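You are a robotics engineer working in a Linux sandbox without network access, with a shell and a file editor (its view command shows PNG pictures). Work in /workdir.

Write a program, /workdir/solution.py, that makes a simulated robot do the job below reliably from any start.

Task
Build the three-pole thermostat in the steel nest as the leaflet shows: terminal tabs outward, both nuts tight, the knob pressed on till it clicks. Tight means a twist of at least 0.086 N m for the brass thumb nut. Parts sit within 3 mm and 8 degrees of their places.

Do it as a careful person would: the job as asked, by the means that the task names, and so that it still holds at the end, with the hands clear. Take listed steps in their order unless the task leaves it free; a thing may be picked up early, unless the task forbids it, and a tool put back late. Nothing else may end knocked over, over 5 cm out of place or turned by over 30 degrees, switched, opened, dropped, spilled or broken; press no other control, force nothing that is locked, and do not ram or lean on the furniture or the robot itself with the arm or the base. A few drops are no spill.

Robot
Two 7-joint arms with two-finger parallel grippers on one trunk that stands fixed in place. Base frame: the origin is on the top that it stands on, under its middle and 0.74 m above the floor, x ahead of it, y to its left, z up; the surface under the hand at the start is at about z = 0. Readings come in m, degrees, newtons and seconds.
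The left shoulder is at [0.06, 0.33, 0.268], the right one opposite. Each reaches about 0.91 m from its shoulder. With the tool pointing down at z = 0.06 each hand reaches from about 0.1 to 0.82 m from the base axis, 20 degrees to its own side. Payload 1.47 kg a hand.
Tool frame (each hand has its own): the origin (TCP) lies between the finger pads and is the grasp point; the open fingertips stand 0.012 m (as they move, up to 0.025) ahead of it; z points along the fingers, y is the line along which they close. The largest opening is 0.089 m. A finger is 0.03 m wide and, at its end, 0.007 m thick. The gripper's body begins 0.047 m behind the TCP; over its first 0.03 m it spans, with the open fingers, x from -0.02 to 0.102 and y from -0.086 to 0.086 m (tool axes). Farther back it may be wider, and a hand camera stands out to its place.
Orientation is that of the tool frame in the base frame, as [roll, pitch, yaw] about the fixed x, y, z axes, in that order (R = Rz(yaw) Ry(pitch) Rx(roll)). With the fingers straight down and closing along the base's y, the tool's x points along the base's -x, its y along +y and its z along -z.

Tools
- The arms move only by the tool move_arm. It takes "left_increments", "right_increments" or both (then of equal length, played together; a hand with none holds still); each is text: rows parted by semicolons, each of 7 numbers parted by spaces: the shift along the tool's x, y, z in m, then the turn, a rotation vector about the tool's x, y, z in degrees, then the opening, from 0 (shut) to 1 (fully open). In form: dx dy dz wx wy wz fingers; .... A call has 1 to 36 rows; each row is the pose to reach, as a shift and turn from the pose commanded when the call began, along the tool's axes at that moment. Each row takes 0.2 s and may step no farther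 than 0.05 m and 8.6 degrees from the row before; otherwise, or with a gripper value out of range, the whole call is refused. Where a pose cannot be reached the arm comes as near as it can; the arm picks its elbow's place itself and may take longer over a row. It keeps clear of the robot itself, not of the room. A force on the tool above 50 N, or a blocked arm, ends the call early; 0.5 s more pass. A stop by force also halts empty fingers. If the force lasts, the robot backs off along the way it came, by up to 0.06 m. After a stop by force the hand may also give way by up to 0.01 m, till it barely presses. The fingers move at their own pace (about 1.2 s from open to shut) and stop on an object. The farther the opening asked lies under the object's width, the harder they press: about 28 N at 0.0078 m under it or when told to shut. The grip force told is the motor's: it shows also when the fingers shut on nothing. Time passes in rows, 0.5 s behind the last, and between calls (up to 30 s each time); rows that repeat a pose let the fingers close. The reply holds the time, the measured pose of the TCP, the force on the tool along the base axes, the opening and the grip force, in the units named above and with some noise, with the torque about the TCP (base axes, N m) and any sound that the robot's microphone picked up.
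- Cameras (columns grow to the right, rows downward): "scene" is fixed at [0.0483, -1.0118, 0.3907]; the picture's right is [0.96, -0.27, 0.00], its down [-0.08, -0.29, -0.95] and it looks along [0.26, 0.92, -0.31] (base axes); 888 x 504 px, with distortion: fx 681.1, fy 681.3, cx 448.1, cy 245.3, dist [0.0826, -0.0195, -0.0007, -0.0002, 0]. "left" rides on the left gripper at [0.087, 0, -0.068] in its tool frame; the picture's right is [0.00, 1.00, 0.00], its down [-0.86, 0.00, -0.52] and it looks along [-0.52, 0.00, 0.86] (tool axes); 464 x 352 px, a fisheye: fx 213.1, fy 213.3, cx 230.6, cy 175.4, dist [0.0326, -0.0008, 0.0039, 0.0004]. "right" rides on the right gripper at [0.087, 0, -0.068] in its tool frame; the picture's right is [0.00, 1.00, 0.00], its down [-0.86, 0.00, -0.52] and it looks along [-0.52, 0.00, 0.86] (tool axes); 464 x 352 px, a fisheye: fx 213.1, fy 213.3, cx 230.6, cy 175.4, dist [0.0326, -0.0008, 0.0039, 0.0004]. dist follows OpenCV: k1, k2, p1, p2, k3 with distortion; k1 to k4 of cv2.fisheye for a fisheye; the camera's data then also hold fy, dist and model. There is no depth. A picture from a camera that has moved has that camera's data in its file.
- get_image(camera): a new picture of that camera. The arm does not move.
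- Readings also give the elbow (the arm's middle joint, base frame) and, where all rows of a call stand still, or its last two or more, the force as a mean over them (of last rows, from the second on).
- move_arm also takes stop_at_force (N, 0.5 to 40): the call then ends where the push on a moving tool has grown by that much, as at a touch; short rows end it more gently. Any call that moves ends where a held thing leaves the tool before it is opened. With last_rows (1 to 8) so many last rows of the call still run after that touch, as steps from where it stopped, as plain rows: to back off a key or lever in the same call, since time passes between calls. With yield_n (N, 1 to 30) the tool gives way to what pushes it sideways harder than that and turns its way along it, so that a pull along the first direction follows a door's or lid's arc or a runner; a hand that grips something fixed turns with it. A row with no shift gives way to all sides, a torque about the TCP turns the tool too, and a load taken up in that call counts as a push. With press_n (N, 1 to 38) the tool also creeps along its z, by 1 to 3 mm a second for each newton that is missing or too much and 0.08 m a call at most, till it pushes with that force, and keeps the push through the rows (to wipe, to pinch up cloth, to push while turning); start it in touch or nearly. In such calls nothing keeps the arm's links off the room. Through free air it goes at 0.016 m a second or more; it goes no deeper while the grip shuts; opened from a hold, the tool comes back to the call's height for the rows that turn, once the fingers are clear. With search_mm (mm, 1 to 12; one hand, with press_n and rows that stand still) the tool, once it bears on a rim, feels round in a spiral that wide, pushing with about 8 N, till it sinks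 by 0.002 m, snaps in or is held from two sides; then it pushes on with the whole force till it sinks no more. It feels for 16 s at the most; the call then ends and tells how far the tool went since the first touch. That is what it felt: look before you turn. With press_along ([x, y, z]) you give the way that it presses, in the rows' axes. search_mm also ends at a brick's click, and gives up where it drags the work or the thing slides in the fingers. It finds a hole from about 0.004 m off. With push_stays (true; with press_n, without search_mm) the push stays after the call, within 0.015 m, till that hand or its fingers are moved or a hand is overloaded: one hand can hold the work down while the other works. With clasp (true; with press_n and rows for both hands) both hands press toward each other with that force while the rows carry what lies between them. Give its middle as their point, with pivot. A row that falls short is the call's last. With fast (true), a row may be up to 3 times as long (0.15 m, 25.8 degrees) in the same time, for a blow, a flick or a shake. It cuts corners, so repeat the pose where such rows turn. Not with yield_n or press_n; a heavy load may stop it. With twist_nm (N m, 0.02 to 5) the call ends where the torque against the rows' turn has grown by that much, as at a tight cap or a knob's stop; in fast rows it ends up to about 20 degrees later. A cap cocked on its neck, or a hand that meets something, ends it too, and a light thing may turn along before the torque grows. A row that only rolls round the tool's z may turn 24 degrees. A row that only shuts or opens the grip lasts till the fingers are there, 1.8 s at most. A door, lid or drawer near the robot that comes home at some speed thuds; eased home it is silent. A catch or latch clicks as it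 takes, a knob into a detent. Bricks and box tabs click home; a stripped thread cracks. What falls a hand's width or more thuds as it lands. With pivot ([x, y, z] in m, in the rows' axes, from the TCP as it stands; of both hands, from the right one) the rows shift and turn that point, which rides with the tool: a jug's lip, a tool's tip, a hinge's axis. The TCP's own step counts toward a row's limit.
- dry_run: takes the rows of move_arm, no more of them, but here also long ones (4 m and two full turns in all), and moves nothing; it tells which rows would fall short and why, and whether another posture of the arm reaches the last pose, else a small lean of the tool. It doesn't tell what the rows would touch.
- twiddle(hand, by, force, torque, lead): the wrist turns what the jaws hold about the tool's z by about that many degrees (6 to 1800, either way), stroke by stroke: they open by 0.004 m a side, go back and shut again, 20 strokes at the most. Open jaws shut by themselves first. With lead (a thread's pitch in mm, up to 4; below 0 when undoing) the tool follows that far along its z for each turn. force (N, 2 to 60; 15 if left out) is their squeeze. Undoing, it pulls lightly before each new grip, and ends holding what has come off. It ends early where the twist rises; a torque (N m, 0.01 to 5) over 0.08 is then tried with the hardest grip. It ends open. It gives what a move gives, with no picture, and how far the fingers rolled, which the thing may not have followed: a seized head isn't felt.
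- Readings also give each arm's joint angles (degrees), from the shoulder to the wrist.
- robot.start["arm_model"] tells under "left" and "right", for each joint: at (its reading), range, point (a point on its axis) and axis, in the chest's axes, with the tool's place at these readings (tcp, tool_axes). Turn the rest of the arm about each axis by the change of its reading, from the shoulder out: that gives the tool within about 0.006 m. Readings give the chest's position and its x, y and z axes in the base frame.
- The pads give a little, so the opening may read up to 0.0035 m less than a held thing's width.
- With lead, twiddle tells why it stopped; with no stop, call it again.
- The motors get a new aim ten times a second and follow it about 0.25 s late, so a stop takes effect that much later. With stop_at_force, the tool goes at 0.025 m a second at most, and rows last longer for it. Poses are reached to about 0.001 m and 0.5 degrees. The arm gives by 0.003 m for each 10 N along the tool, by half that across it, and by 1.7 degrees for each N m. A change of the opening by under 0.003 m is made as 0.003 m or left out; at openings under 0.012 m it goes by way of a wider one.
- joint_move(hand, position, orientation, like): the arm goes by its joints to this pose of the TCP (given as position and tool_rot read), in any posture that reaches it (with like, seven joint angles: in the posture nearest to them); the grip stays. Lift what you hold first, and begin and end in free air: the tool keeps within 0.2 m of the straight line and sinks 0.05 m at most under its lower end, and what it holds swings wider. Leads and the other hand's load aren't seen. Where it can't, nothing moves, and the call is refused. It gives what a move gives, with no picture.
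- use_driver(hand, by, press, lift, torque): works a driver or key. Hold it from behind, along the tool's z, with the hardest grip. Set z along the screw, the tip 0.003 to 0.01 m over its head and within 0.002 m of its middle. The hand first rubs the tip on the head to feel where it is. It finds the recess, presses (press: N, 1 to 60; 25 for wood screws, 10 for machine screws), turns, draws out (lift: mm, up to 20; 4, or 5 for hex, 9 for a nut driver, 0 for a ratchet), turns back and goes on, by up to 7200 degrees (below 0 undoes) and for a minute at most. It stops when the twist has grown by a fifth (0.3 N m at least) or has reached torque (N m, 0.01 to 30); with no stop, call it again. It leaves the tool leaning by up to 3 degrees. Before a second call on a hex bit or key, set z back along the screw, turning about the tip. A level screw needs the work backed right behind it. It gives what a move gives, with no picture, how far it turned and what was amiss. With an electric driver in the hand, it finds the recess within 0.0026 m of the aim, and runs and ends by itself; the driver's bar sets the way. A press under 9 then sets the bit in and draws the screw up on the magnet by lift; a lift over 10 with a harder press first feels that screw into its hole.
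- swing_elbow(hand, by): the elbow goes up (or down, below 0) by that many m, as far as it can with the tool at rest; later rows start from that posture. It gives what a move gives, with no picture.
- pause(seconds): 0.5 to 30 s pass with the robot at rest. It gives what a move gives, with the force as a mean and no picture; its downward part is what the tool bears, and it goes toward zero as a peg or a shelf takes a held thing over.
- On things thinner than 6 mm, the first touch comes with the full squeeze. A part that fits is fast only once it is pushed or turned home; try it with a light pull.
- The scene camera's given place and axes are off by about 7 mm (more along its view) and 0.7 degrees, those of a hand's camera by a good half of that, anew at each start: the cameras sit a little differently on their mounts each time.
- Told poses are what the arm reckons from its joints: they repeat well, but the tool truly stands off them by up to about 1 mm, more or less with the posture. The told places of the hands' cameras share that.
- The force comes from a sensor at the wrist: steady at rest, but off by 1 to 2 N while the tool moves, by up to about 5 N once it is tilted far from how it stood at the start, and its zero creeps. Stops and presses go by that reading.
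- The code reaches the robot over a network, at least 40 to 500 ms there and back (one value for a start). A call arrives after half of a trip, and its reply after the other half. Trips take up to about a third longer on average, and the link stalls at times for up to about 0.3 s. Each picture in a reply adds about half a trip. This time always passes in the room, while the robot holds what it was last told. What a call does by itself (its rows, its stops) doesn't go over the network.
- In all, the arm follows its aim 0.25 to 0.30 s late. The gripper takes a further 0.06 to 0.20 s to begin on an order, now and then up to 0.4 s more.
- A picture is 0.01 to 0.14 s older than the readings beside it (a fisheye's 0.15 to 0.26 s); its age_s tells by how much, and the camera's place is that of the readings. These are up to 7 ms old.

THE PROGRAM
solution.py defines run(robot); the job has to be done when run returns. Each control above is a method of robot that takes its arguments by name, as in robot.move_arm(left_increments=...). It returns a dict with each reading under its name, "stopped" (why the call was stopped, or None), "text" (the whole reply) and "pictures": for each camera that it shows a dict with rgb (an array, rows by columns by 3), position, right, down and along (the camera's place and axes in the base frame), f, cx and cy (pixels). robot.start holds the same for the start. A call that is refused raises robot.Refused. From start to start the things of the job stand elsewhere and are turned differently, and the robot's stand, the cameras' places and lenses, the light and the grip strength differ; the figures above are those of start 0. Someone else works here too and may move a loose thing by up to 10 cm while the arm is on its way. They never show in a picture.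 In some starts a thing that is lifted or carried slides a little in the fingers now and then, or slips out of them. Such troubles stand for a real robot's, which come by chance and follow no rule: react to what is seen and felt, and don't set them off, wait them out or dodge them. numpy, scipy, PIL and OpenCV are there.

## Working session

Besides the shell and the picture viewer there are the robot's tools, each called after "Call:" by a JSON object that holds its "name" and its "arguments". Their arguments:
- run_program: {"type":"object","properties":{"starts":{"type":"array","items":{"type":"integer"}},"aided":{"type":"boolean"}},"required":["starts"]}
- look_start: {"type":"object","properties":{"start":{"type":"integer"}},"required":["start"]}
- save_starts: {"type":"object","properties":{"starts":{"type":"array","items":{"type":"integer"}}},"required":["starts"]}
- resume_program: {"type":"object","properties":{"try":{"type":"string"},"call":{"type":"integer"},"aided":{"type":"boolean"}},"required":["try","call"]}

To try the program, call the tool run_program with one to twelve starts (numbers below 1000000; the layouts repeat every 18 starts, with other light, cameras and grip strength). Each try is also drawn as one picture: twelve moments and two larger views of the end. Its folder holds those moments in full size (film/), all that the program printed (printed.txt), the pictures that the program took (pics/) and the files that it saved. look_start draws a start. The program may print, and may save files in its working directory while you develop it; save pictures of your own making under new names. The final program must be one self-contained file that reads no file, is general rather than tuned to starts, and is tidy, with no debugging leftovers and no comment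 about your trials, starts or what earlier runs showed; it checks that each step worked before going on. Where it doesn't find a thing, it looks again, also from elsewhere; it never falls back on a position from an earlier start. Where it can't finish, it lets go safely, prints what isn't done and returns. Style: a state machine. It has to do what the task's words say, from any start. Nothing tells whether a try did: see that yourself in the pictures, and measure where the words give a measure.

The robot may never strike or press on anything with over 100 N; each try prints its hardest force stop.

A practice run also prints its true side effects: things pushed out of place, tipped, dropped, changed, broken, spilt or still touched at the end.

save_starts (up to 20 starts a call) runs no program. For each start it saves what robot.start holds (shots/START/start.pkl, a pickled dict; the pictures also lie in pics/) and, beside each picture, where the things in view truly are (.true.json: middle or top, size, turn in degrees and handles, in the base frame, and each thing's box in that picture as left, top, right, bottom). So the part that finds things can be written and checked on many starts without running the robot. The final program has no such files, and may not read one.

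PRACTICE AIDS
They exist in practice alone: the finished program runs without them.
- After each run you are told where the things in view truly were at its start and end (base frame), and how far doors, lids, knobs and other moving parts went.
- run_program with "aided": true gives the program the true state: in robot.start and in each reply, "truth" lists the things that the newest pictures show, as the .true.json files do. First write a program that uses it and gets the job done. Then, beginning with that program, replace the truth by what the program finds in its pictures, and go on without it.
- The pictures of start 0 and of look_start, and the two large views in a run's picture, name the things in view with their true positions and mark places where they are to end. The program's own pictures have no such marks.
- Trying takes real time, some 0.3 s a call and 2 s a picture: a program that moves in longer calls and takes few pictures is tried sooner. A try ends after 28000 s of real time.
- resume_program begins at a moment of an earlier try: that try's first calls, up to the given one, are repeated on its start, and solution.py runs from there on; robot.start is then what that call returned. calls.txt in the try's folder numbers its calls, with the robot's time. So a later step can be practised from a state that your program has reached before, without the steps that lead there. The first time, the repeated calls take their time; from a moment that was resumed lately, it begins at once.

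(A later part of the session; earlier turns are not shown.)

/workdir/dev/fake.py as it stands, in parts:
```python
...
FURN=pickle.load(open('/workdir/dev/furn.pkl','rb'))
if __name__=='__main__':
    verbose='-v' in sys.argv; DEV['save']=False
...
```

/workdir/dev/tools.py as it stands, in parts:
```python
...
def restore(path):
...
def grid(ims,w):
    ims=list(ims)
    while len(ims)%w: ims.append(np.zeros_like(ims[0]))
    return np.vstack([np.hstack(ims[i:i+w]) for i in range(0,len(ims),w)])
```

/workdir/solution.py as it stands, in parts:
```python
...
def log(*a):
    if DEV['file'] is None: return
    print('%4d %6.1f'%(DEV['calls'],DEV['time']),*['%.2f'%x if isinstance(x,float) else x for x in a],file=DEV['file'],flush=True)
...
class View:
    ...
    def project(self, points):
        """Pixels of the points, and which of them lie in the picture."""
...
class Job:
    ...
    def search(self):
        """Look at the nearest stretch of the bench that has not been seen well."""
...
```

Call:
{"name": "run_program", "arguments": {"starts": [0,1,2,4,7,8], "aided": true}}

```text
start 0: the program ran to its end; ended at 699 s after 281 calls; force stops 0; side effects: none; picture: runs/025_start0/film.png
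truly, at the start (base frame, m): ceramic switch body middle [0.222, 0.233, 0.036], turned -124.0 degrees; brass terminal middle [0.195, 0.076, 0.013], turned -107.0 degrees; brass terminal middle [0.185, 0.032, 0.013], turned -102.0 degrees; brass terminal middle [0.176, -0.011, 0.013], turned -97.0 degrees; brass terminal middle [0.24, 0.065, 0.013], turned -107.0 degrees; brass terminal middle [0.23, 0.022, 0.013], turned -102.0 degrees; brass terminal middle [0.221, -0.021, 0.013], turned -97.0 degrees; contact bridge middle [0.404, 0.064, 0.02], turned -59.0 degrees; contact bridge middle [0.425, 0.025, 0.02], turned -63.0 degrees; contact bridge middle [0.445, -0.013, 0.02], turned -67.0 degrees; pusher yoke middle [0.222, -0.238, 0.005], turned 136.0 degrees; sensor capsule middle [0.492, -0.486, 0.008], turned -2.0 degrees; spindle bracket middle [0.331, -0.487, 0.016], turned -163.0 degrees; brass thumb nut middle [0.334, -0.254, 0.005], turned 84.0 degrees; brass thumb nut middle [0.395, -0.363, 0.005], turned 162.0 degrees; dial knob middle [0.413, -0.23, 0.01], turned 33.0 degrees
truly, at the end (base frame, m): ceramic switch body middle [0.222, 0.233, 0.036], turned -124.0 degrees; brass terminal middle [0.258, 0.051, 0.011], turned -102.0 degrees; brass terminal middle [0.239, -0.044, 0.009], turned -42.0 degrees; brass terminal middle [0.176, -0.011, 0.013], turned -97.0 degrees; brass terminal middle [0.296, -0.025, 0.005], turned 15.0 degrees; brass terminal middle [0.23, 0.022, 0.013], turned -102.0 degrees; brass terminal middle [0.23, -0.07, 0.009], turned -97.0 degrees; contact bridge middle [0.34, 0.12, 0.006], turned -48.0 degrees; contact bridge middle [0.475, -0.011, 0.013], turned 44.0 degrees; contact bridge middle [0.475, -0.061, 0.01],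 turned 113.0 degrees; pusher yoke middle [0.222, -0.238, 0.005], turned 136.0 degrees; sensor capsule middle [0.449, -0.464, 0.008], turned 0.0 degrees; spindle bracket middle [0.338, -0.365, 0.016], turned -163.0 degrees; brass thumb nut middle [0.319, -0.224, 0.005], turned 75.0 degrees; brass thumb nut middle [0.383, -0.311, 0.005], turned 169.0 degrees; dial knob middle [0.424, -0.216, 0.01], turned -168.0 degrees
10 terminal from [237. -50.  74.] to [2. 6.] {'yaw': -37.0, 'foot_top_z': [0.004, 0.014]}
15 terminal from [286.   0.  68.] to [ 10. -25.] {'yaw': 15.0, 'foot_top_z': [0.0, 0.01]}
20 bridge from [412.  38.  84.] to [-72.  82.] {'yaw': -48.0, 'foot_top_z': [0.0, 0.012]}
25 terminal from [259.  53.  75.] to [-1. -2.] {'yaw': -102.0, 'foot_top_z': [-0.002, 0.024]}
30 bridge from [421. -18.  80.] to [ 54. -43.] {'yaw': 113.0, 'foot_top_z': [-0.005, 0.026]}
35 nut from [ 382. -319.   83.] to [-4. -2.] {'yaw': 180.0, 'foot_top_z': [0.0, 0.01]}
40 terminal from [230. -55.  83.] to [ -0. -15.] {'yaw': -97.0, 'foot_top_z': [0.0, 0.018]}
45 bridge from [428.   3.  59.] to [ 47. -14.] {'yaw': 44.0, 'foot_top_z': [0.0, 0.025]}
50 nut from [ 333. -253.   83.] to [-14.  29.] {'yaw': 75.0, 'foot_top_z': [0.0, 0.01]}
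55 knob from [ 412. -229.   73.] to [12. 13.] {'yaw': -168.0, 'foot_top_z': [0.0, 0.019]}
57 bracket from [ 338. -371.  103.] to [0. 6.] {'yaw': -163.0, 'foot_top_z': [0.0, 0.032]}
59 capsule from [ 462. -456.   68.] to [-13.  -8.] {'yaw': 0.0, 'foot_top_z': [0.0, 0.016]}

start 1: the program ran to its end; ended at 673 s after 282 calls; force stops 0; side effects: none; picture: runs/025_start1/film.png
truly, at the start (base frame, m): ceramic switch body middle [0.42, 0.32, 0.036], turned 54.0 degrees; brass terminal middle [0.183, 0.194, 0.013], turned -78.0 degrees; brass terminal middle [0.195, 0.151, 0.013], turned -73.0 degrees; brass terminal middle [0.207, 0.108, 0.013], turned -68.0 degrees; brass terminal middle [0.227, 0.206, 0.013], turned -78.0 degrees; brass terminal middle [0.239, 0.163, 0.013], turned -73.0 degrees; brass terminal middle [0.251, 0.121, 0.013], turned -68.0 degrees; contact bridge middle [0.384, 0.157, 0.02], turned -75.0 degrees; contact bridge middle [0.394, 0.114, 0.02], turned -79.0 degrees; contact bridge middle [0.403, 0.071, 0.02], turned -83.0 degrees; pusher yoke middle [0.387, -0.336, 0.005], turned -133.0 degrees; sensor capsule middle [0.159, -0.082, 0.008], turned -39.0 degrees; spindle bracket middle [0.38, -0.23, 0.016], turned 155.0 degrees; brass thumb nut middle [0.264, -0.116, 0.005], turned 66.0 degrees; brass thumb nut middle [0.182, -0.259, 0.005], turned 15.0 degrees; dial knob middle [0.353, -0.135, 0.01], turned -6.0 degrees
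truly, at the end (base frame, m): ceramic switch body middle [0.42, 0.32, 0.036], turned 54.0 degrees; brass terminal middle [0.183, 0.194, 0.013], turned -78.0 degrees; brass terminal middle [0.212, 0.131, 0.009], turned 129.0 degrees; brass terminal middle [0.219, 0.096, 0.009], turned -53.0 degrees; brass terminal middle [0.227, 0.206, 0.013], turned -78.0 degrees; brass terminal middle [0.244, 0.109, 0.013], turned -60.0 degrees; brass terminal middle [0.24, 0.126, 0.013], turned -58.0 degrees; contact bridge middle [0.392, 0.145, 0.019], turned -72.0 degrees; contact bridge middle [0.388, 0.103, 0.02], turned -79.0 degrees; contact bridge middle [0.424, 0.053, 0.019], turned -81.0 degrees; pusher yoke middle [0.387, -0.336, 0.005], turned -133.0 degrees; sensor capsule middle [0.252, -0.151, 0.008], turned 71.0 degrees; spindle bracket middle [0.38, -0.222, 0.016], turned 159.0 degrees; brass thumb nut middle [0.314, -0.148, 0.007], turned 56.0 degrees; brass thumb nut middle [0.131, -0.109, 0.005], turned -175.0 degrees; dial knob middle [0.447, -0.192, 0.016], turned -91.0 degrees
10 terminal from [222.  89.  97.] to [-3.  7.] {'yaw': -7.0, 'foot_top_z': [0.004, 0.014]}
15 terminal from [246. 124.  85.] to [ -2. -15.] {'yaw': -60.0, 'foot_top_z': [0.004, 0.022]}
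20 bridge from [404.  63.  75.] to [ 20. -10.] {'yaw': -81.0, 'foot_top_z': [-0.009, 0.046]}
25 terminal from [236. 136.  97.] to [  4. -10.] {'yaw': -58.0, 'foot_top_z': [0.004, 0.022]}
30 bridge from [392. 110.  73.] to [-4. -7.] {'yaw': -79.0, 'foot_top_z': [0.004, 0.035]}
35 nut from [ 265. -114.   86.] to [ 48. -34.] {'yaw': 53.0, 'foot_top_z': [-0.003, 0.018]}
40 terminal from [207. 147.  75.] to [  5. -16.] {'yaw': 129.0, 'foot_top_z': [0.004, 0.014]}
45 bridge from [378. 147.  76.] to [14. -2.] {'yaw': -72.0, 'foot_top_z': [-0.009, 0.046]}
nut not seen
knob not seen
54 bracket from [ 353. -134.   87.] to [ 27. -88.] {'yaw': 159.0, 'foot_top_z': [0.0, 0.032]}
56 capsule from [ 196. -101.   90.] to [ 56. -50.] {'yaw': 71.0, 'foot_top_z': [0.0, 0.016]}

start 2: the program ran to its end; ended at 684 s after 297 calls; force stops 0; side effects: none; picture: runs/025_start2/film.png
truly, at the start (base frame, m): ceramic switch body middle [0.266, 0.337, 0.036], turned 144.0 degrees; brass terminal middle [0.225, 0.053, 0.013], turned -89.0 degrees; brass terminal middle [0.229, 0.008, 0.013], turned -84.0 degrees; brass terminal middle [0.234, -0.036, 0.013], turned -79.0 degrees; brass terminal middle [0.271, 0.057, 0.013], turned -89.0 degrees; brass terminal middle [0.275, 0.013, 0.013], turned -84.0 degrees; brass terminal middle [0.279, -0.032, 0.013], turned -79.0 degrees; contact bridge middle [0.481, 0.132, 0.02], turned -74.0 degrees; contact bridge middle [0.491, 0.09, 0.02], turned -78.0 degrees; contact bridge middle [0.501, 0.047, 0.02], turned -82.0 degrees; pusher yoke middle [0.286, -0.297, 0.005], turned -143.0 degrees; sensor capsule middle [0.227, -0.144, 0.008], turned -88.0 degrees; spindle bracket middle [0.487, -0.315, 0.016], turned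 -40.0 degrees; brass thumb nut middle [0.436, -0.108, 0.005], turned 42.0 degrees; brass thumb nut middle [0.336, -0.18, 0.005], turned -59.0 degrees; dial knob middle [0.346, -0.414, 0.01], turned -52.0 degrees
truly, at the end (base frame, m): ceramic switch body middle [0.266, 0.337, 0.036], turned 144.0 degrees; brass terminal middle [0.251, 0.025, 0.013], turned -68.0 degrees; brass terminal middle [0.25, -0.033, 0.009], turned 126.0 degrees; brass terminal middle [0.305, -0.055, 0.013], turned 180.0 degrees; brass terminal middle [0.273, 0.042, 0.013], turned -75.0 degrees; brass terminal middle [0.282, 0.027, 0.009], turned -145.0 degrees; brass terminal middle [0.284, -0.046, 0.009], turned -8.0 degrees; contact bridge middle [0.395, 0.172, 0.006], turned -80.0 degrees; contact bridge middle [0.506, 0.074, 0.01], turned 126.0 degrees; contact bridge middle [0.516, 0.031, 0.019], turned -86.0 degrees; pusher yoke middle [0.286, -0.297, 0.005], turned -143.0 degrees; sensor capsule middle [0.227, -0.135, 0.008], turned -37.0 degrees; spindle bracket middle [0.443, -0.292, 0.016], turned -41.0 degrees; brass thumb nut middle [0.515, -0.101, 0.007], turned 71.0 degrees; brass thumb nut middle [0.458, -0.2, 0.007], turned 9.0 degrees; dial knob middle [0.362, -0.298, 0.01], turned -53.0 degrees
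10 terminal from [271.   4.  91.] to [ 9. 31.] {'yaw': -102.0, 'foot_top_z': [0.004, 0.014]}
15 terminal from [247.  37.  76.] to [  4. -12.] {'yaw': -68.0, 'foot_top_z': [0.004, 0.022]}
20 bridge from [502.  43.  80.] to [ 14. -12.] {'yaw': -86.0, 'foot_top_z': [-0.009, 0.046]}
25 terminal from [251. -37.  95.] to [-1.  4.] {'yaw': 125.0, 'foot_top_z': [0.004, 0.014]}
30 bridge from [476.  97.  77.] to [ 30. -23.] {'yaw': 126.0, 'foot_top_z': [0.004, 0.016]}
35 nut from [515. -85.  73.] to [ -0. -16.] {'yaw': 71.0, 'foot_top_z': [-0.003, 0.018]}
40 terminal from [278.  55.  72.] to [ -5. -13.] {'yaw': -75.0, 'foot_top_z': [0.003, 0.023]}
60 nut from [ 337. -179.   93.] to [121. -21.] {'yaw': 9.0, 'foot_top_z': [-0.003, 0.018]}
65 knob from [ 352. -304.   80.] to [10.  6.] {'yaw': -53.0, 'foot_top_z': [0.0, 0.019]}
67 bracket from [ 446. -291.   91.] to [-3. -1.] {'yaw': -41.0, 'foot_top_z': [0.0, 0.032]}
69 capsule from [ 246. -147.   91.] to [-19.  12.] {'yaw': -37.0, 'foot_top_z': [0.0, 0.016]}

start 4: the program ran to its end; ended at 769 s after 316 calls; force stops 0; side effects: none; picture: runs/025_start4/film.png
truly, at the start (base frame, m): ceramic switch body middle [0.5, 0.165, 0.036], turned -30.0 degrees; brass terminal middle [0.318, 0.08, 0.013], turned -110.0 degrees; brass terminal middle [0.305, 0.037, 0.013], turned -105.0 degrees; brass terminal middle [0.293, -0.005, 0.013], turned -100.0 degrees; brass terminal middle [0.362, 0.067, 0.013], turned -110.0 degrees; brass terminal middle [0.35, 0.025, 0.013], turned -105.0 degrees; brass terminal middle [0.337, -0.018, 0.013], turned -100.0 degrees; contact bridge middle [0.484, -0.022, 0.02], turned -80.0 degrees; contact bridge middle [0.489, -0.066, 0.02], turned -84.0 degrees;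 contact bridge middle [0.494, -0.11, 0.02], turned -88.0 degrees; pusher yoke middle [0.466, -0.432, 0.005], turned -156.0 degrees; sensor capsule middle [0.405, -0.316, 0.008], turned 103.0 degrees; spindle bracket middle [0.233, -0.218, 0.016], turned 103.0 degrees; brass thumb nut middle [0.656, -0.473, 0.005], turned 172.0 degrees; brass thumb nut middle [0.218, -0.341, 0.005], turned -149.0 degrees; dial knob middle [0.517, -0.241, 0.01], turned -172.0 degrees
truly, at the end (base frame, m): ceramic switch body middle [0.5, 0.165, 0.036], turned -30.0 degrees; brass terminal middle [0.402, -0.068, 0.01], turned -142.0 degrees; brass terminal middle [0.305, 0.037, 0.013], turned -105.0 degrees; brass terminal middle [0.404, -0.112, 0.01], turned -104.0 degrees; brass terminal middle [0.362, 0.061, 0.011], turned -108.0 degrees; brass terminal middle [0.365, -0.009, 0.017], turned -115.0 degrees; brass terminal middle [0.337, -0.018, 0.013], turned -100.0 degrees; contact bridge middle [0.485, -0.044, 0.02], turned -84.0 degrees; contact bridge middle [0.435, -0.126, 0.015], turned -173.0 degrees; contact bridge middle [0.473, -0.111, 0.019], turned -87.0 degrees; pusher yoke middle [0.466, -0.431, 0.005], turned -156.0 degrees; sensor capsule middle [0.405, -0.321, 0.008], turned 115.0 degrees; spindle bracket middle [0.238, -0.22, 0.016], turned 103.0 degrees; brass thumb nut middle [0.402, -0.492, 0.007], turned 162.0 degrees; brass thumb nut middle [0.216, -0.317, 0.007], turned -146.0 degrees; dial knob middle [0.518, -0.281, 0.016], turned -133.0 degrees
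10 terminal from [307. -70.  88.] to [ 97. -42.] {'yaw': -104.0, 'foot_top_z': [0.0, 0.02]}
15 terminal from [353.  27.  83.] to [ 49. -95.] {'yaw': -142.0, 'foot_top_z': [0.0, 0.02]}
20 bridge from [ 481. -100.   75.] to [ -8. -11.] {'yaw': -87.0, 'foot_top_z': [-0.009, 0.046]}
25 terminal from [359.   4.  93.] to [  6. -13.] {'yaw': -115.0, 'foot_top_z': [0.003, 0.03]}
30 bridge from [485. -42.  75.] to [ 0. -2.] {'yaw': -84.0, 'foot_top_z': [0.004, 0.035]}
35 nut from [ 221. -336.   69.] to [-5. 19.] {'yaw': -146.0, 'foot_top_z': [-0.003, 0.018]}
40 terminal from [370.  62.  95.] to [-8. -1.] {'yaw': -108.0, 'foot_top_z': [-0.002, 0.024]}
61 nut from [ 531. -450.   95.] to [-129.  -42.] {'yaw': 162.0, 'foot_top_z': [-0.003, 0.018]}
66 knob from [ 514. -241.   74.] to [  4. -40.] {'yaw': -133.0, 'foot_top_z': [-0.012, 0.044]}
68 bracket from [ 237. -221.  107.] to [1. 1.] {'yaw': 103.0, 'foot_top_z': [0.0, 0.032]}
70 capsule from [ 407. -315.   88.] to [-2. -6.] {'yaw': 115.0, 'foot_top_z': [0.0, 0.016]}

start 7: the program ran to its end; ended at 639 s after 298 calls; force stops 0; side effects: none; picture: runs/025_start7/film.png
truly, at the start (base frame, m): ceramic switch body middle [0.269, 0.3, 0.036], turned -129.0 degrees; brass terminal middle [0.209, 0.113, 0.013], turned -94.0 degrees; brass terminal middle [0.209, 0.069, 0.013], turned -89.0 degrees; brass terminal middle [0.209, 0.024, 0.013], turned -84.0 degrees; brass terminal middle [0.255, 0.114, 0.013], turned -94.0 degrees; brass terminal middle [0.255, 0.069, 0.013], turned -89.0 degrees; brass terminal middle [0.255, 0.025, 0.013], turned -84.0 degrees; contact bridge middle [0.435, 0.144, 0.02], turned -112.0 degrees; contact bridge middle [0.416, 0.104, 0.02], turned -116.0 degrees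; contact bridge middle [0.397, 0.064, 0.02], turned -120.0 degrees; pusher yoke middle [0.198, -0.129, 0.005], turned 25.0 degrees; sensor capsule middle [0.446, -0.113, 0.008], turned -22.0 degrees; spindle bracket middle [0.292, -0.257, 0.016], turned 87.0 degrees; brass thumb nut middle [0.305, -0.416, 0.005], turned 156.0 degrees; brass thumb nut middle [0.447, -0.429, 0.005], turned -69.0 degrees; dial knob middle [0.386, -0.277, 0.01], turned -109.0 degrees
truly, at the end (base frame, m): ceramic switch body middle [0.269, 0.3, 0.036], turned -129.0 degrees; brass terminal middle [0.257, 0.062, 0.009], turned -17.0 degrees; brass terminal middle [0.277, 0.038, 0.011], turned -90.0 degrees; brass terminal middle [0.302, -0.02, 0.01], turned 11.0 degrees; brass terminal middle [0.255, 0.114, 0.013], turned -94.0 degrees; brass terminal middle [0.278, 0.024, 0.009], turned -139.0 degrees; brass terminal middle [0.255, 0.025, 0.013], turned -84.0 degrees; contact bridge middle [0.341, 0.026, 0.006], turned -156.0 degrees; contact bridge middle [0.422, 0.058, 0.01], turned -175.0 degrees; contact bridge middle [0.322, -0.013, 0.009], turned 26.0 degrees; pusher yoke middle [0.198, -0.129, 0.005], turned 25.0 degrees; sensor capsule middle [0.45, -0.115, 0.008], turned -19.0 degrees; spindle bracket middle [0.29, -0.237, 0.016], turned 86.0 degrees; brass thumb nut middle [0.342, -0.365, 0.007], turned 6.0 degrees; brass thumb nut middle [0.358, -0.35, 0.005], turned -51.0 degrees; dial knob middle [0.36, -0.22, 0.01], turned -179.0 degrees
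10 terminal from [287.  37.  89.] to [-9. -2.] {'yaw': -90.0, 'foot_top_z': [0.0, 0.024]}
15 terminal from [275.  27.  90.] to [ 3. -3.] {'yaw': -144.0, 'foot_top_z': [0.004, 0.014]}
20 bridge from [362.  50.  61.] to [-21. -24.] {'yaw': -156.0, 'foot_top_z': [0.0, 0.012]}
25 terminal from [262.  56.  74.] to [-5.  6.] {'yaw': -27.0, 'foot_top_z': [0.004, 0.014]}
30 bridge from [402.  48.  88.] to [13. -6.] {'yaw': -68.0, 'foot_top_z': [0.004, 0.016]}
35 nut from [ 368. -360.   83.] to [-10.  10.] {'yaw': -51.0, 'foot_top_z': [0.0, 0.01]}
40 terminal from [225. -10.  84.] to [82. -8.] {'yaw': 13.0, 'foot_top_z': [0.0, 0.02]}
45 bridge from [396.  43.  80.] to [26. 15.] {'yaw': -175.0, 'foot_top_z': [0.004, 0.016]}
50 nut from [ 314. -382.   78.] to [28. 17.] {'yaw': 6.0, 'foot_top_z': [-0.003, 0.018]}
56 knob from [ 423. -234.  104.] to [-63.  14.] {'yaw': -179.0, 'foot_top_z': [0.0, 0.019]}
58 bracket from [ 291. -246.   86.] to [-1.  9.] {'yaw': 86.0, 'foot_top_z': [0.0, 0.032]}
60 capsule from [ 445. -115.   93.] to [ 5. -0.] {'yaw': -19.0, 'foot_top_z': [0.0, 0.016]}

start 8: the program ran to its end; ended at 626 s after 295 calls; force stops 0; side effects: none; picture: runs/025_start8/film.png
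truly, at the start (base frame, m): ceramic switch body middle [0.251, 0.313, 0.036], turned 69.0 degrees; brass terminal middle [0.223, 0.186, 0.013], turned -94.0 degrees; brass terminal middle [0.223, 0.142, 0.013], turned -89.0 degrees; brass terminal middle [0.223, 0.098, 0.013], turned -84.0 degrees; brass terminal middle [0.269, 0.186, 0.013], turned -94.0 degrees; brass terminal middle [0.269, 0.142, 0.013], turned -89.0 degrees; brass terminal middle [0.269, 0.098, 0.013], turned -84.0 degrees; contact bridge middle [0.465, 0.111, 0.02], turned -97.0 degrees; contact bridge middle [0.457, 0.068, 0.02], turned -101.0 degrees; contact bridge middle [0.449, 0.025, 0.02], turned -105.0 degrees; pusher yoke middle [0.193, -0.062, 0.005], turned -11.0 degrees; sensor capsule middle [0.44, -0.123, 0.008], turned 165.0 degrees; spindle bracket middle [0.078, -0.126, 0.016], turned -127.0 degrees; brass thumb nut middle [0.381, -0.47, 0.005], turned -69.0 degrees; brass thumb nut middle [0.281, -0.355, 0.005], turned -170.0 degrees; dial knob middle [0.386, -0.304, 0.01], turned -157.0 degrees
truly, at the end (base frame, m): ceramic switch body middle [0.251, 0.313, 0.036], turned 69.0 degrees; brass terminal middle [0.223, 0.186, 0.013], turned -94.0 degrees; brass terminal middle [0.229, 0.121, 0.011], turned -78.0 degrees; brass terminal middle [0.251, 0.085, 0.014], turned -86.0 degrees; brass terminal middle [0.269, 0.186, 0.013], turned -94.0 degrees; brass terminal middle [0.38, 0.093, 0.01], turned -29.0 degrees; brass terminal middle [0.279, 0.079, 0.013], turned -63.0 degrees; contact bridge middle [0.427, 0.023, 0.02], turned -90.0 degrees; contact bridge middle [0.457, 0.078, 0.01], turned -158.0 degrees; contact bridge middle [0.395, 0.01, 0.03], turned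 -86.0 degrees; pusher yoke middle [0.194, -0.062, 0.005], turned -12.0 degrees; sensor capsule middle [0.416, -0.112, 0.009], turned 163.0 degrees; spindle bracket middle [0.2, -0.091, 0.023], turned -136.0 degrees; brass thumb nut middle [0.322, -0.404, 0.005], turned -86.0 degrees; brass thumb nut middle [0.256, -0.233, 0.005], turned -157.0 degrees; dial knob middle [0.404, -0.236, 0.01], turned 25.0 degrees
10 terminal from [235.  87.  73.] to [16. -2.] {'yaw': -86.0, 'foot_top_z': [0.004, 0.024]}
15 terminal from [237. 132.  66.] to [ -8. -11.] {'yaw': -78.0, 'foot_top_z': [-0.002, 0.024]}
20 bridge from [450.  63.  62.] to [ 7. 15.] {'yaw': 98.0, 'foot_top_z': [0.004, 0.016]}
25 terminal from [313.  80. 101.] to [67. 13.] {'yaw': -29.0, 'foot_top_z': [0.0, 0.02]}
30 bridge from [422.  18.  85.] to [-27.  -8.] {'yaw': -86.0, 'foot_top_z': [0.014, 0.045]}
35 nut from [ 332. -414.  105.] to [-10.  10.] {'yaw': -86.0, 'foot_top_z': [0.0, 0.01]}
40 terminal from [276.  95.  69.] to [  3. -16.] {'yaw': -63.0, 'foot_top_z': [0.004, 0.022]}
45 bridge from [432.  38.  65.] to [ -5. -15.] {'yaw': -90.0, 'foot_top_z': [0.004, 0.035]}
50 nut from [ 261. -262.   78.] to [-5. 29.] {'yaw': -157.0, 'foot_top_z': [0.0, 0.01]}
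55 knob from [ 359. -265.   87.] to [45. 29.] {'yaw': 25.0, 'foot_top_z': [0.0, 0.019]}
57 bracket from [195. -92. 106.] to [5. 1.] {'yaw': -136.0, 'foot_top_z': [0.0, 0.045]}
59 capsule from [ 439. -120.   97.] to [-23.   8.] {'yaw': 163.0, 'foot_top_z': [-0.007, 0.025]}
```

```bash
cd /workdir/dev; cp /workdir/old/v024/solution.py /workdir/solution.py 2>/dev/null || ls /workdir/old/v024; cat > dropdata.py <<'EOF'
from tools import *
import re
def cases(prefix='025'):
    out=[]
    for f in sorted(glob.glob(f'/workdir/runs/{prefix}_start*/log.txt')):
        d=f[:-8]; last=None; cur=None
        for l in open(f):
            m=re.search(r'picture (\d+_\w+)',l)
            if m:
                last=f'{d}/{m.group(1)}.pkl'
                if '_near_' in last and cur: cur['near'].append(last)
            if 'DROPPED' in l:
                t=eval(l.split('DROPPED')[1]); cur=dict(truth=t,fell=last,near=[],name=t['name'].split()[-1],p=np.array(t['centre'])*1000,tag=d.split('start')[1]+':'+last.split('/')[-1][:3]); out.append(cur)
    return out
def crop(v,p,radius,n=150):
    px=v.project(p[None])[0][0]; r=radius*v.focal[0]/np.linalg.norm(p-v.eye); zoom=n/2/r; lo=px-r
    im=cv2.warpAffine(v.rgb,np.array([[1/zoom,0,lo[0]],[0,1/zoom,lo[1]]]),(n,n),flags=cv2.INTER_CUBIC|cv2.WARP_INVERSE_MAP)
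    return np.ascontiguousarray((255*(im.clip(0,255)/255)**0.75).astype(np.uint8)[::-1,::-1,::-1])
if __name__=='__main__':
    import sys
    ims=[]
    for c in cases():
        if c['name'] in sys.argv[1].split(','):
            row=[crop(restore(f),c['p'],float(sys.argv[2])) for f in c['near'] or [c['fell']]]
            while c['near'] and len(row)<3: row.append(np.zeros_like(row[0]))
            cv2.putText(row[0],c['tag']+' %d'%(c['p'][2]),(2,12),0,0.45,(255,255,255),1); ims+=row
    cv2.imwrite('/tmp/o.png',grid(ims,12))
    print(cases()[0]['truth'])
EOF
python dropdata.py terminal 22
```

```text
{'name': 'brass terminal', 'centre': [0.239, -0.044, 0.009], 'size': [0.01, 0.02, 0.018], 'yaw': -37.0, 'tilt': 90, 'foot_top_z': [0.004, 0.014]}
```

View /tmp/o.png

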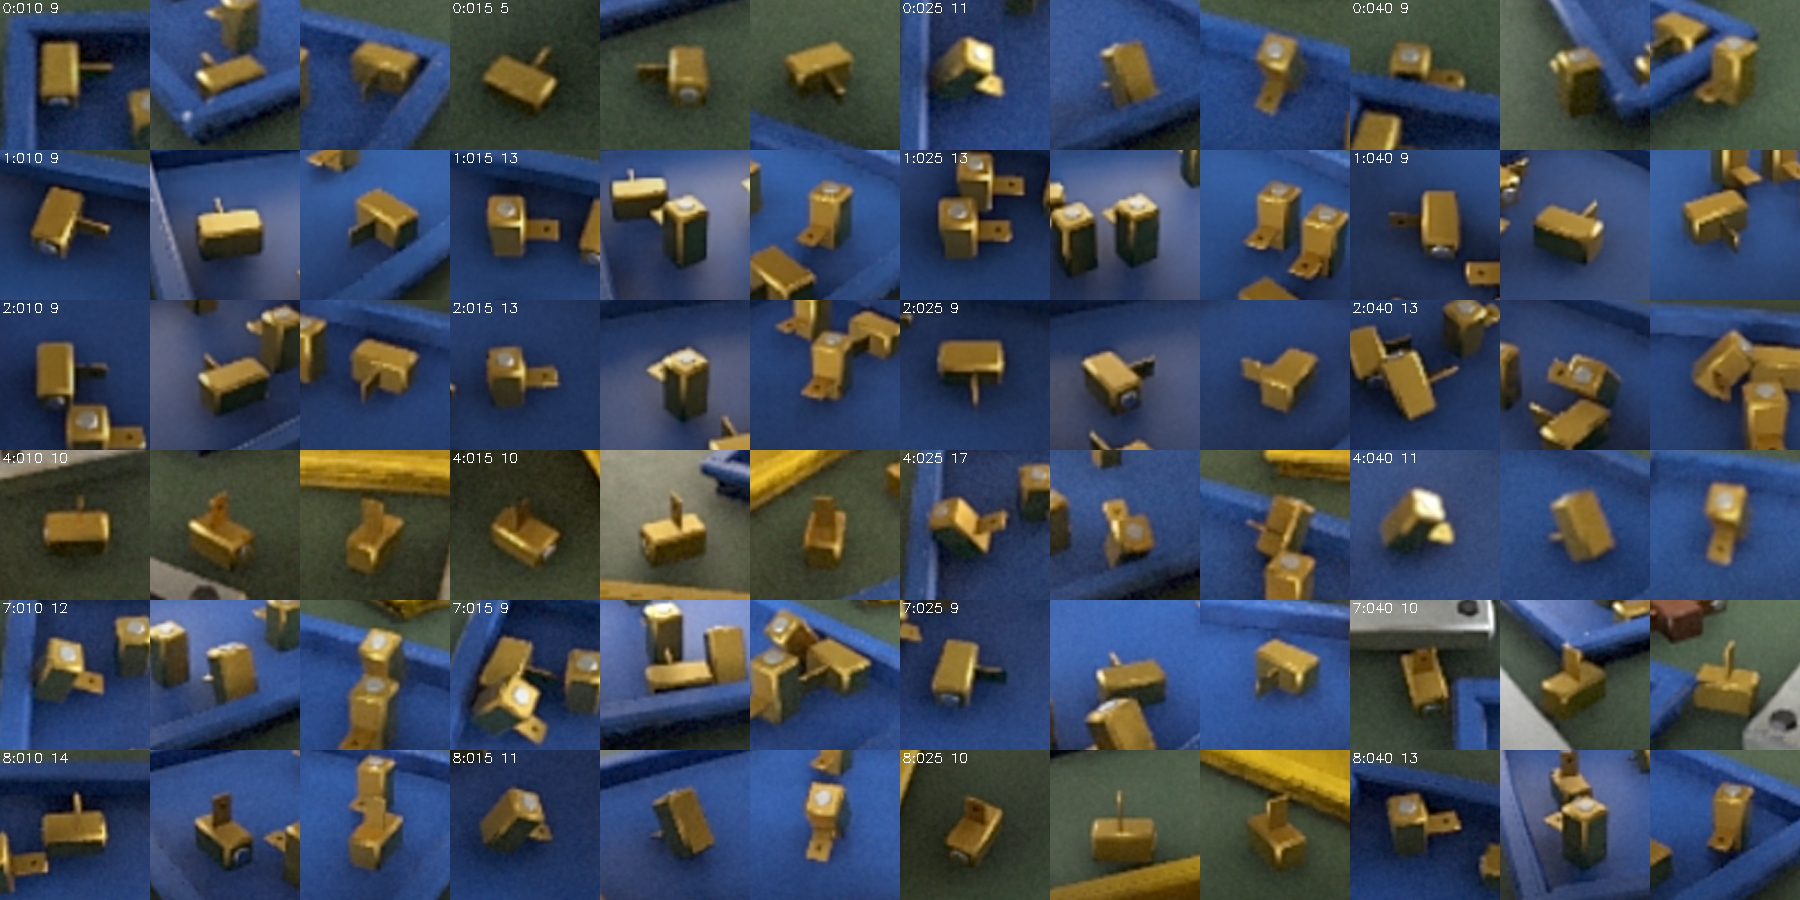

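```bash
cd /workdir/dev; python dropdata.py bridge 34 >/dev/null; cp /tmp/o.png /tmp/o1.png; python dropdata.py nut 20 > /dev/null; cp /tmp/o.png /tmp/o2.png;  python dropdata.py knob,bracket,capsule 55 > /dev/null; python -c "
import cv2,numpy as np
cv2.imwrite('/tmp/o.png',np.vstack([cv2.imread(f) for f in ('/tmp/o1.png','/tmp/o2.png','/tmp/o.png')]))
from dropdata import *
for c in cases(): print(c['tag'],c['name'][:3],c['truth'].get('tilt'),c['truth']['yaw'],end=' | ')
"
```

```text
0:010 ter 90 -37.0 | 0:015 ter 90 15.0 | 0:020 bri 90 -48.0 | 0:025 ter 35 -102.0 | 0:030 bri 80 113.0 | 0:035 nut 0 180.0 | 0:040 ter 0 -97.0 | 0:045 bri 85 44.0 | 0:050 nut 0 75.0 | 0:055 kno 180 -168.0 | 0:057 bra 0 -163.0 | 0:059 cap 0 0.0 | 1:010 ter 90 -7.0 | 1:015 ter 0 -60.0 | 1:020 bri 49 -81.0 | 1:025 ter 0 -58.0 | 1:030 bri 0 -79.0 | 1:035 nut 90 53.0 | 1:040 ter 90 129.0 | 1:045 bri 49 -72.0 | 1:054 bra 0 159.0 | 1:056 cap 0 71.0 | 2:010 ter 90 -102.0 | 2:015 ter 0 -68.0 | 2:020 bri 49 -86.0 | 2:025 ter 90 125.0 | 2:030 bri 90 126.0 | 2:035 nut 90 71.0 | 2:040 ter 45 -75.0 | 2:060 nut 90 9.0 | 2:065 kno 0 -53.0 | 2:067 bra 0 -41.0 | 2:069 cap 0 -37.0 | 4:010 ter 90 -104.0 | 4:015 ter 90 -142.0 | 4:020 bri 49 -87.0 | 4:025 ter 34 -115.0 | 4:030 bri 0 -84.0 | 4:035 nut 90 -146.0 | 4:040 ter 35 -108.0 | 4:061 nut 90 162.0 | 4:066 kno 107 -133.0 | 4:068 bra 0 103.0 | 4:070 cap 0 115.0 | 7:010 ter 22 -90.0 | 7:015 ter 90 -144.0 | 7:020 bri 90 -156.0 | 7:025 ter 90 -27.0 | 7:030 bri 90 -68.0 | 7:035 nut 0 -51.0 | 7:040 ter 90 13.0 | 7:045 bri 90 -175.0 | 7:050 nut 90 6.0 | 7:056 kno 180 -179.0 | 7:058 bra 0 86.0 | 7:060 cap 0 -19.0 | 8:010 ter 90 -86.0 | 8:015 ter 35 -78.0 | 8:020 bri 90 98.0 | 8:025 ter 90 -29.0 | 8:030 bri 0 -86.0 | 8:035 nut 0 -86.0 | 8:040 ter 0 -63.0 | 8:045 bri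 0 -90.0 | 8:050 nut 0 -157.0 | 8:055 kno 180 25.0 | 8:057 bra 9 -136.0 | 8:059 cap 8 163.0 | 
```

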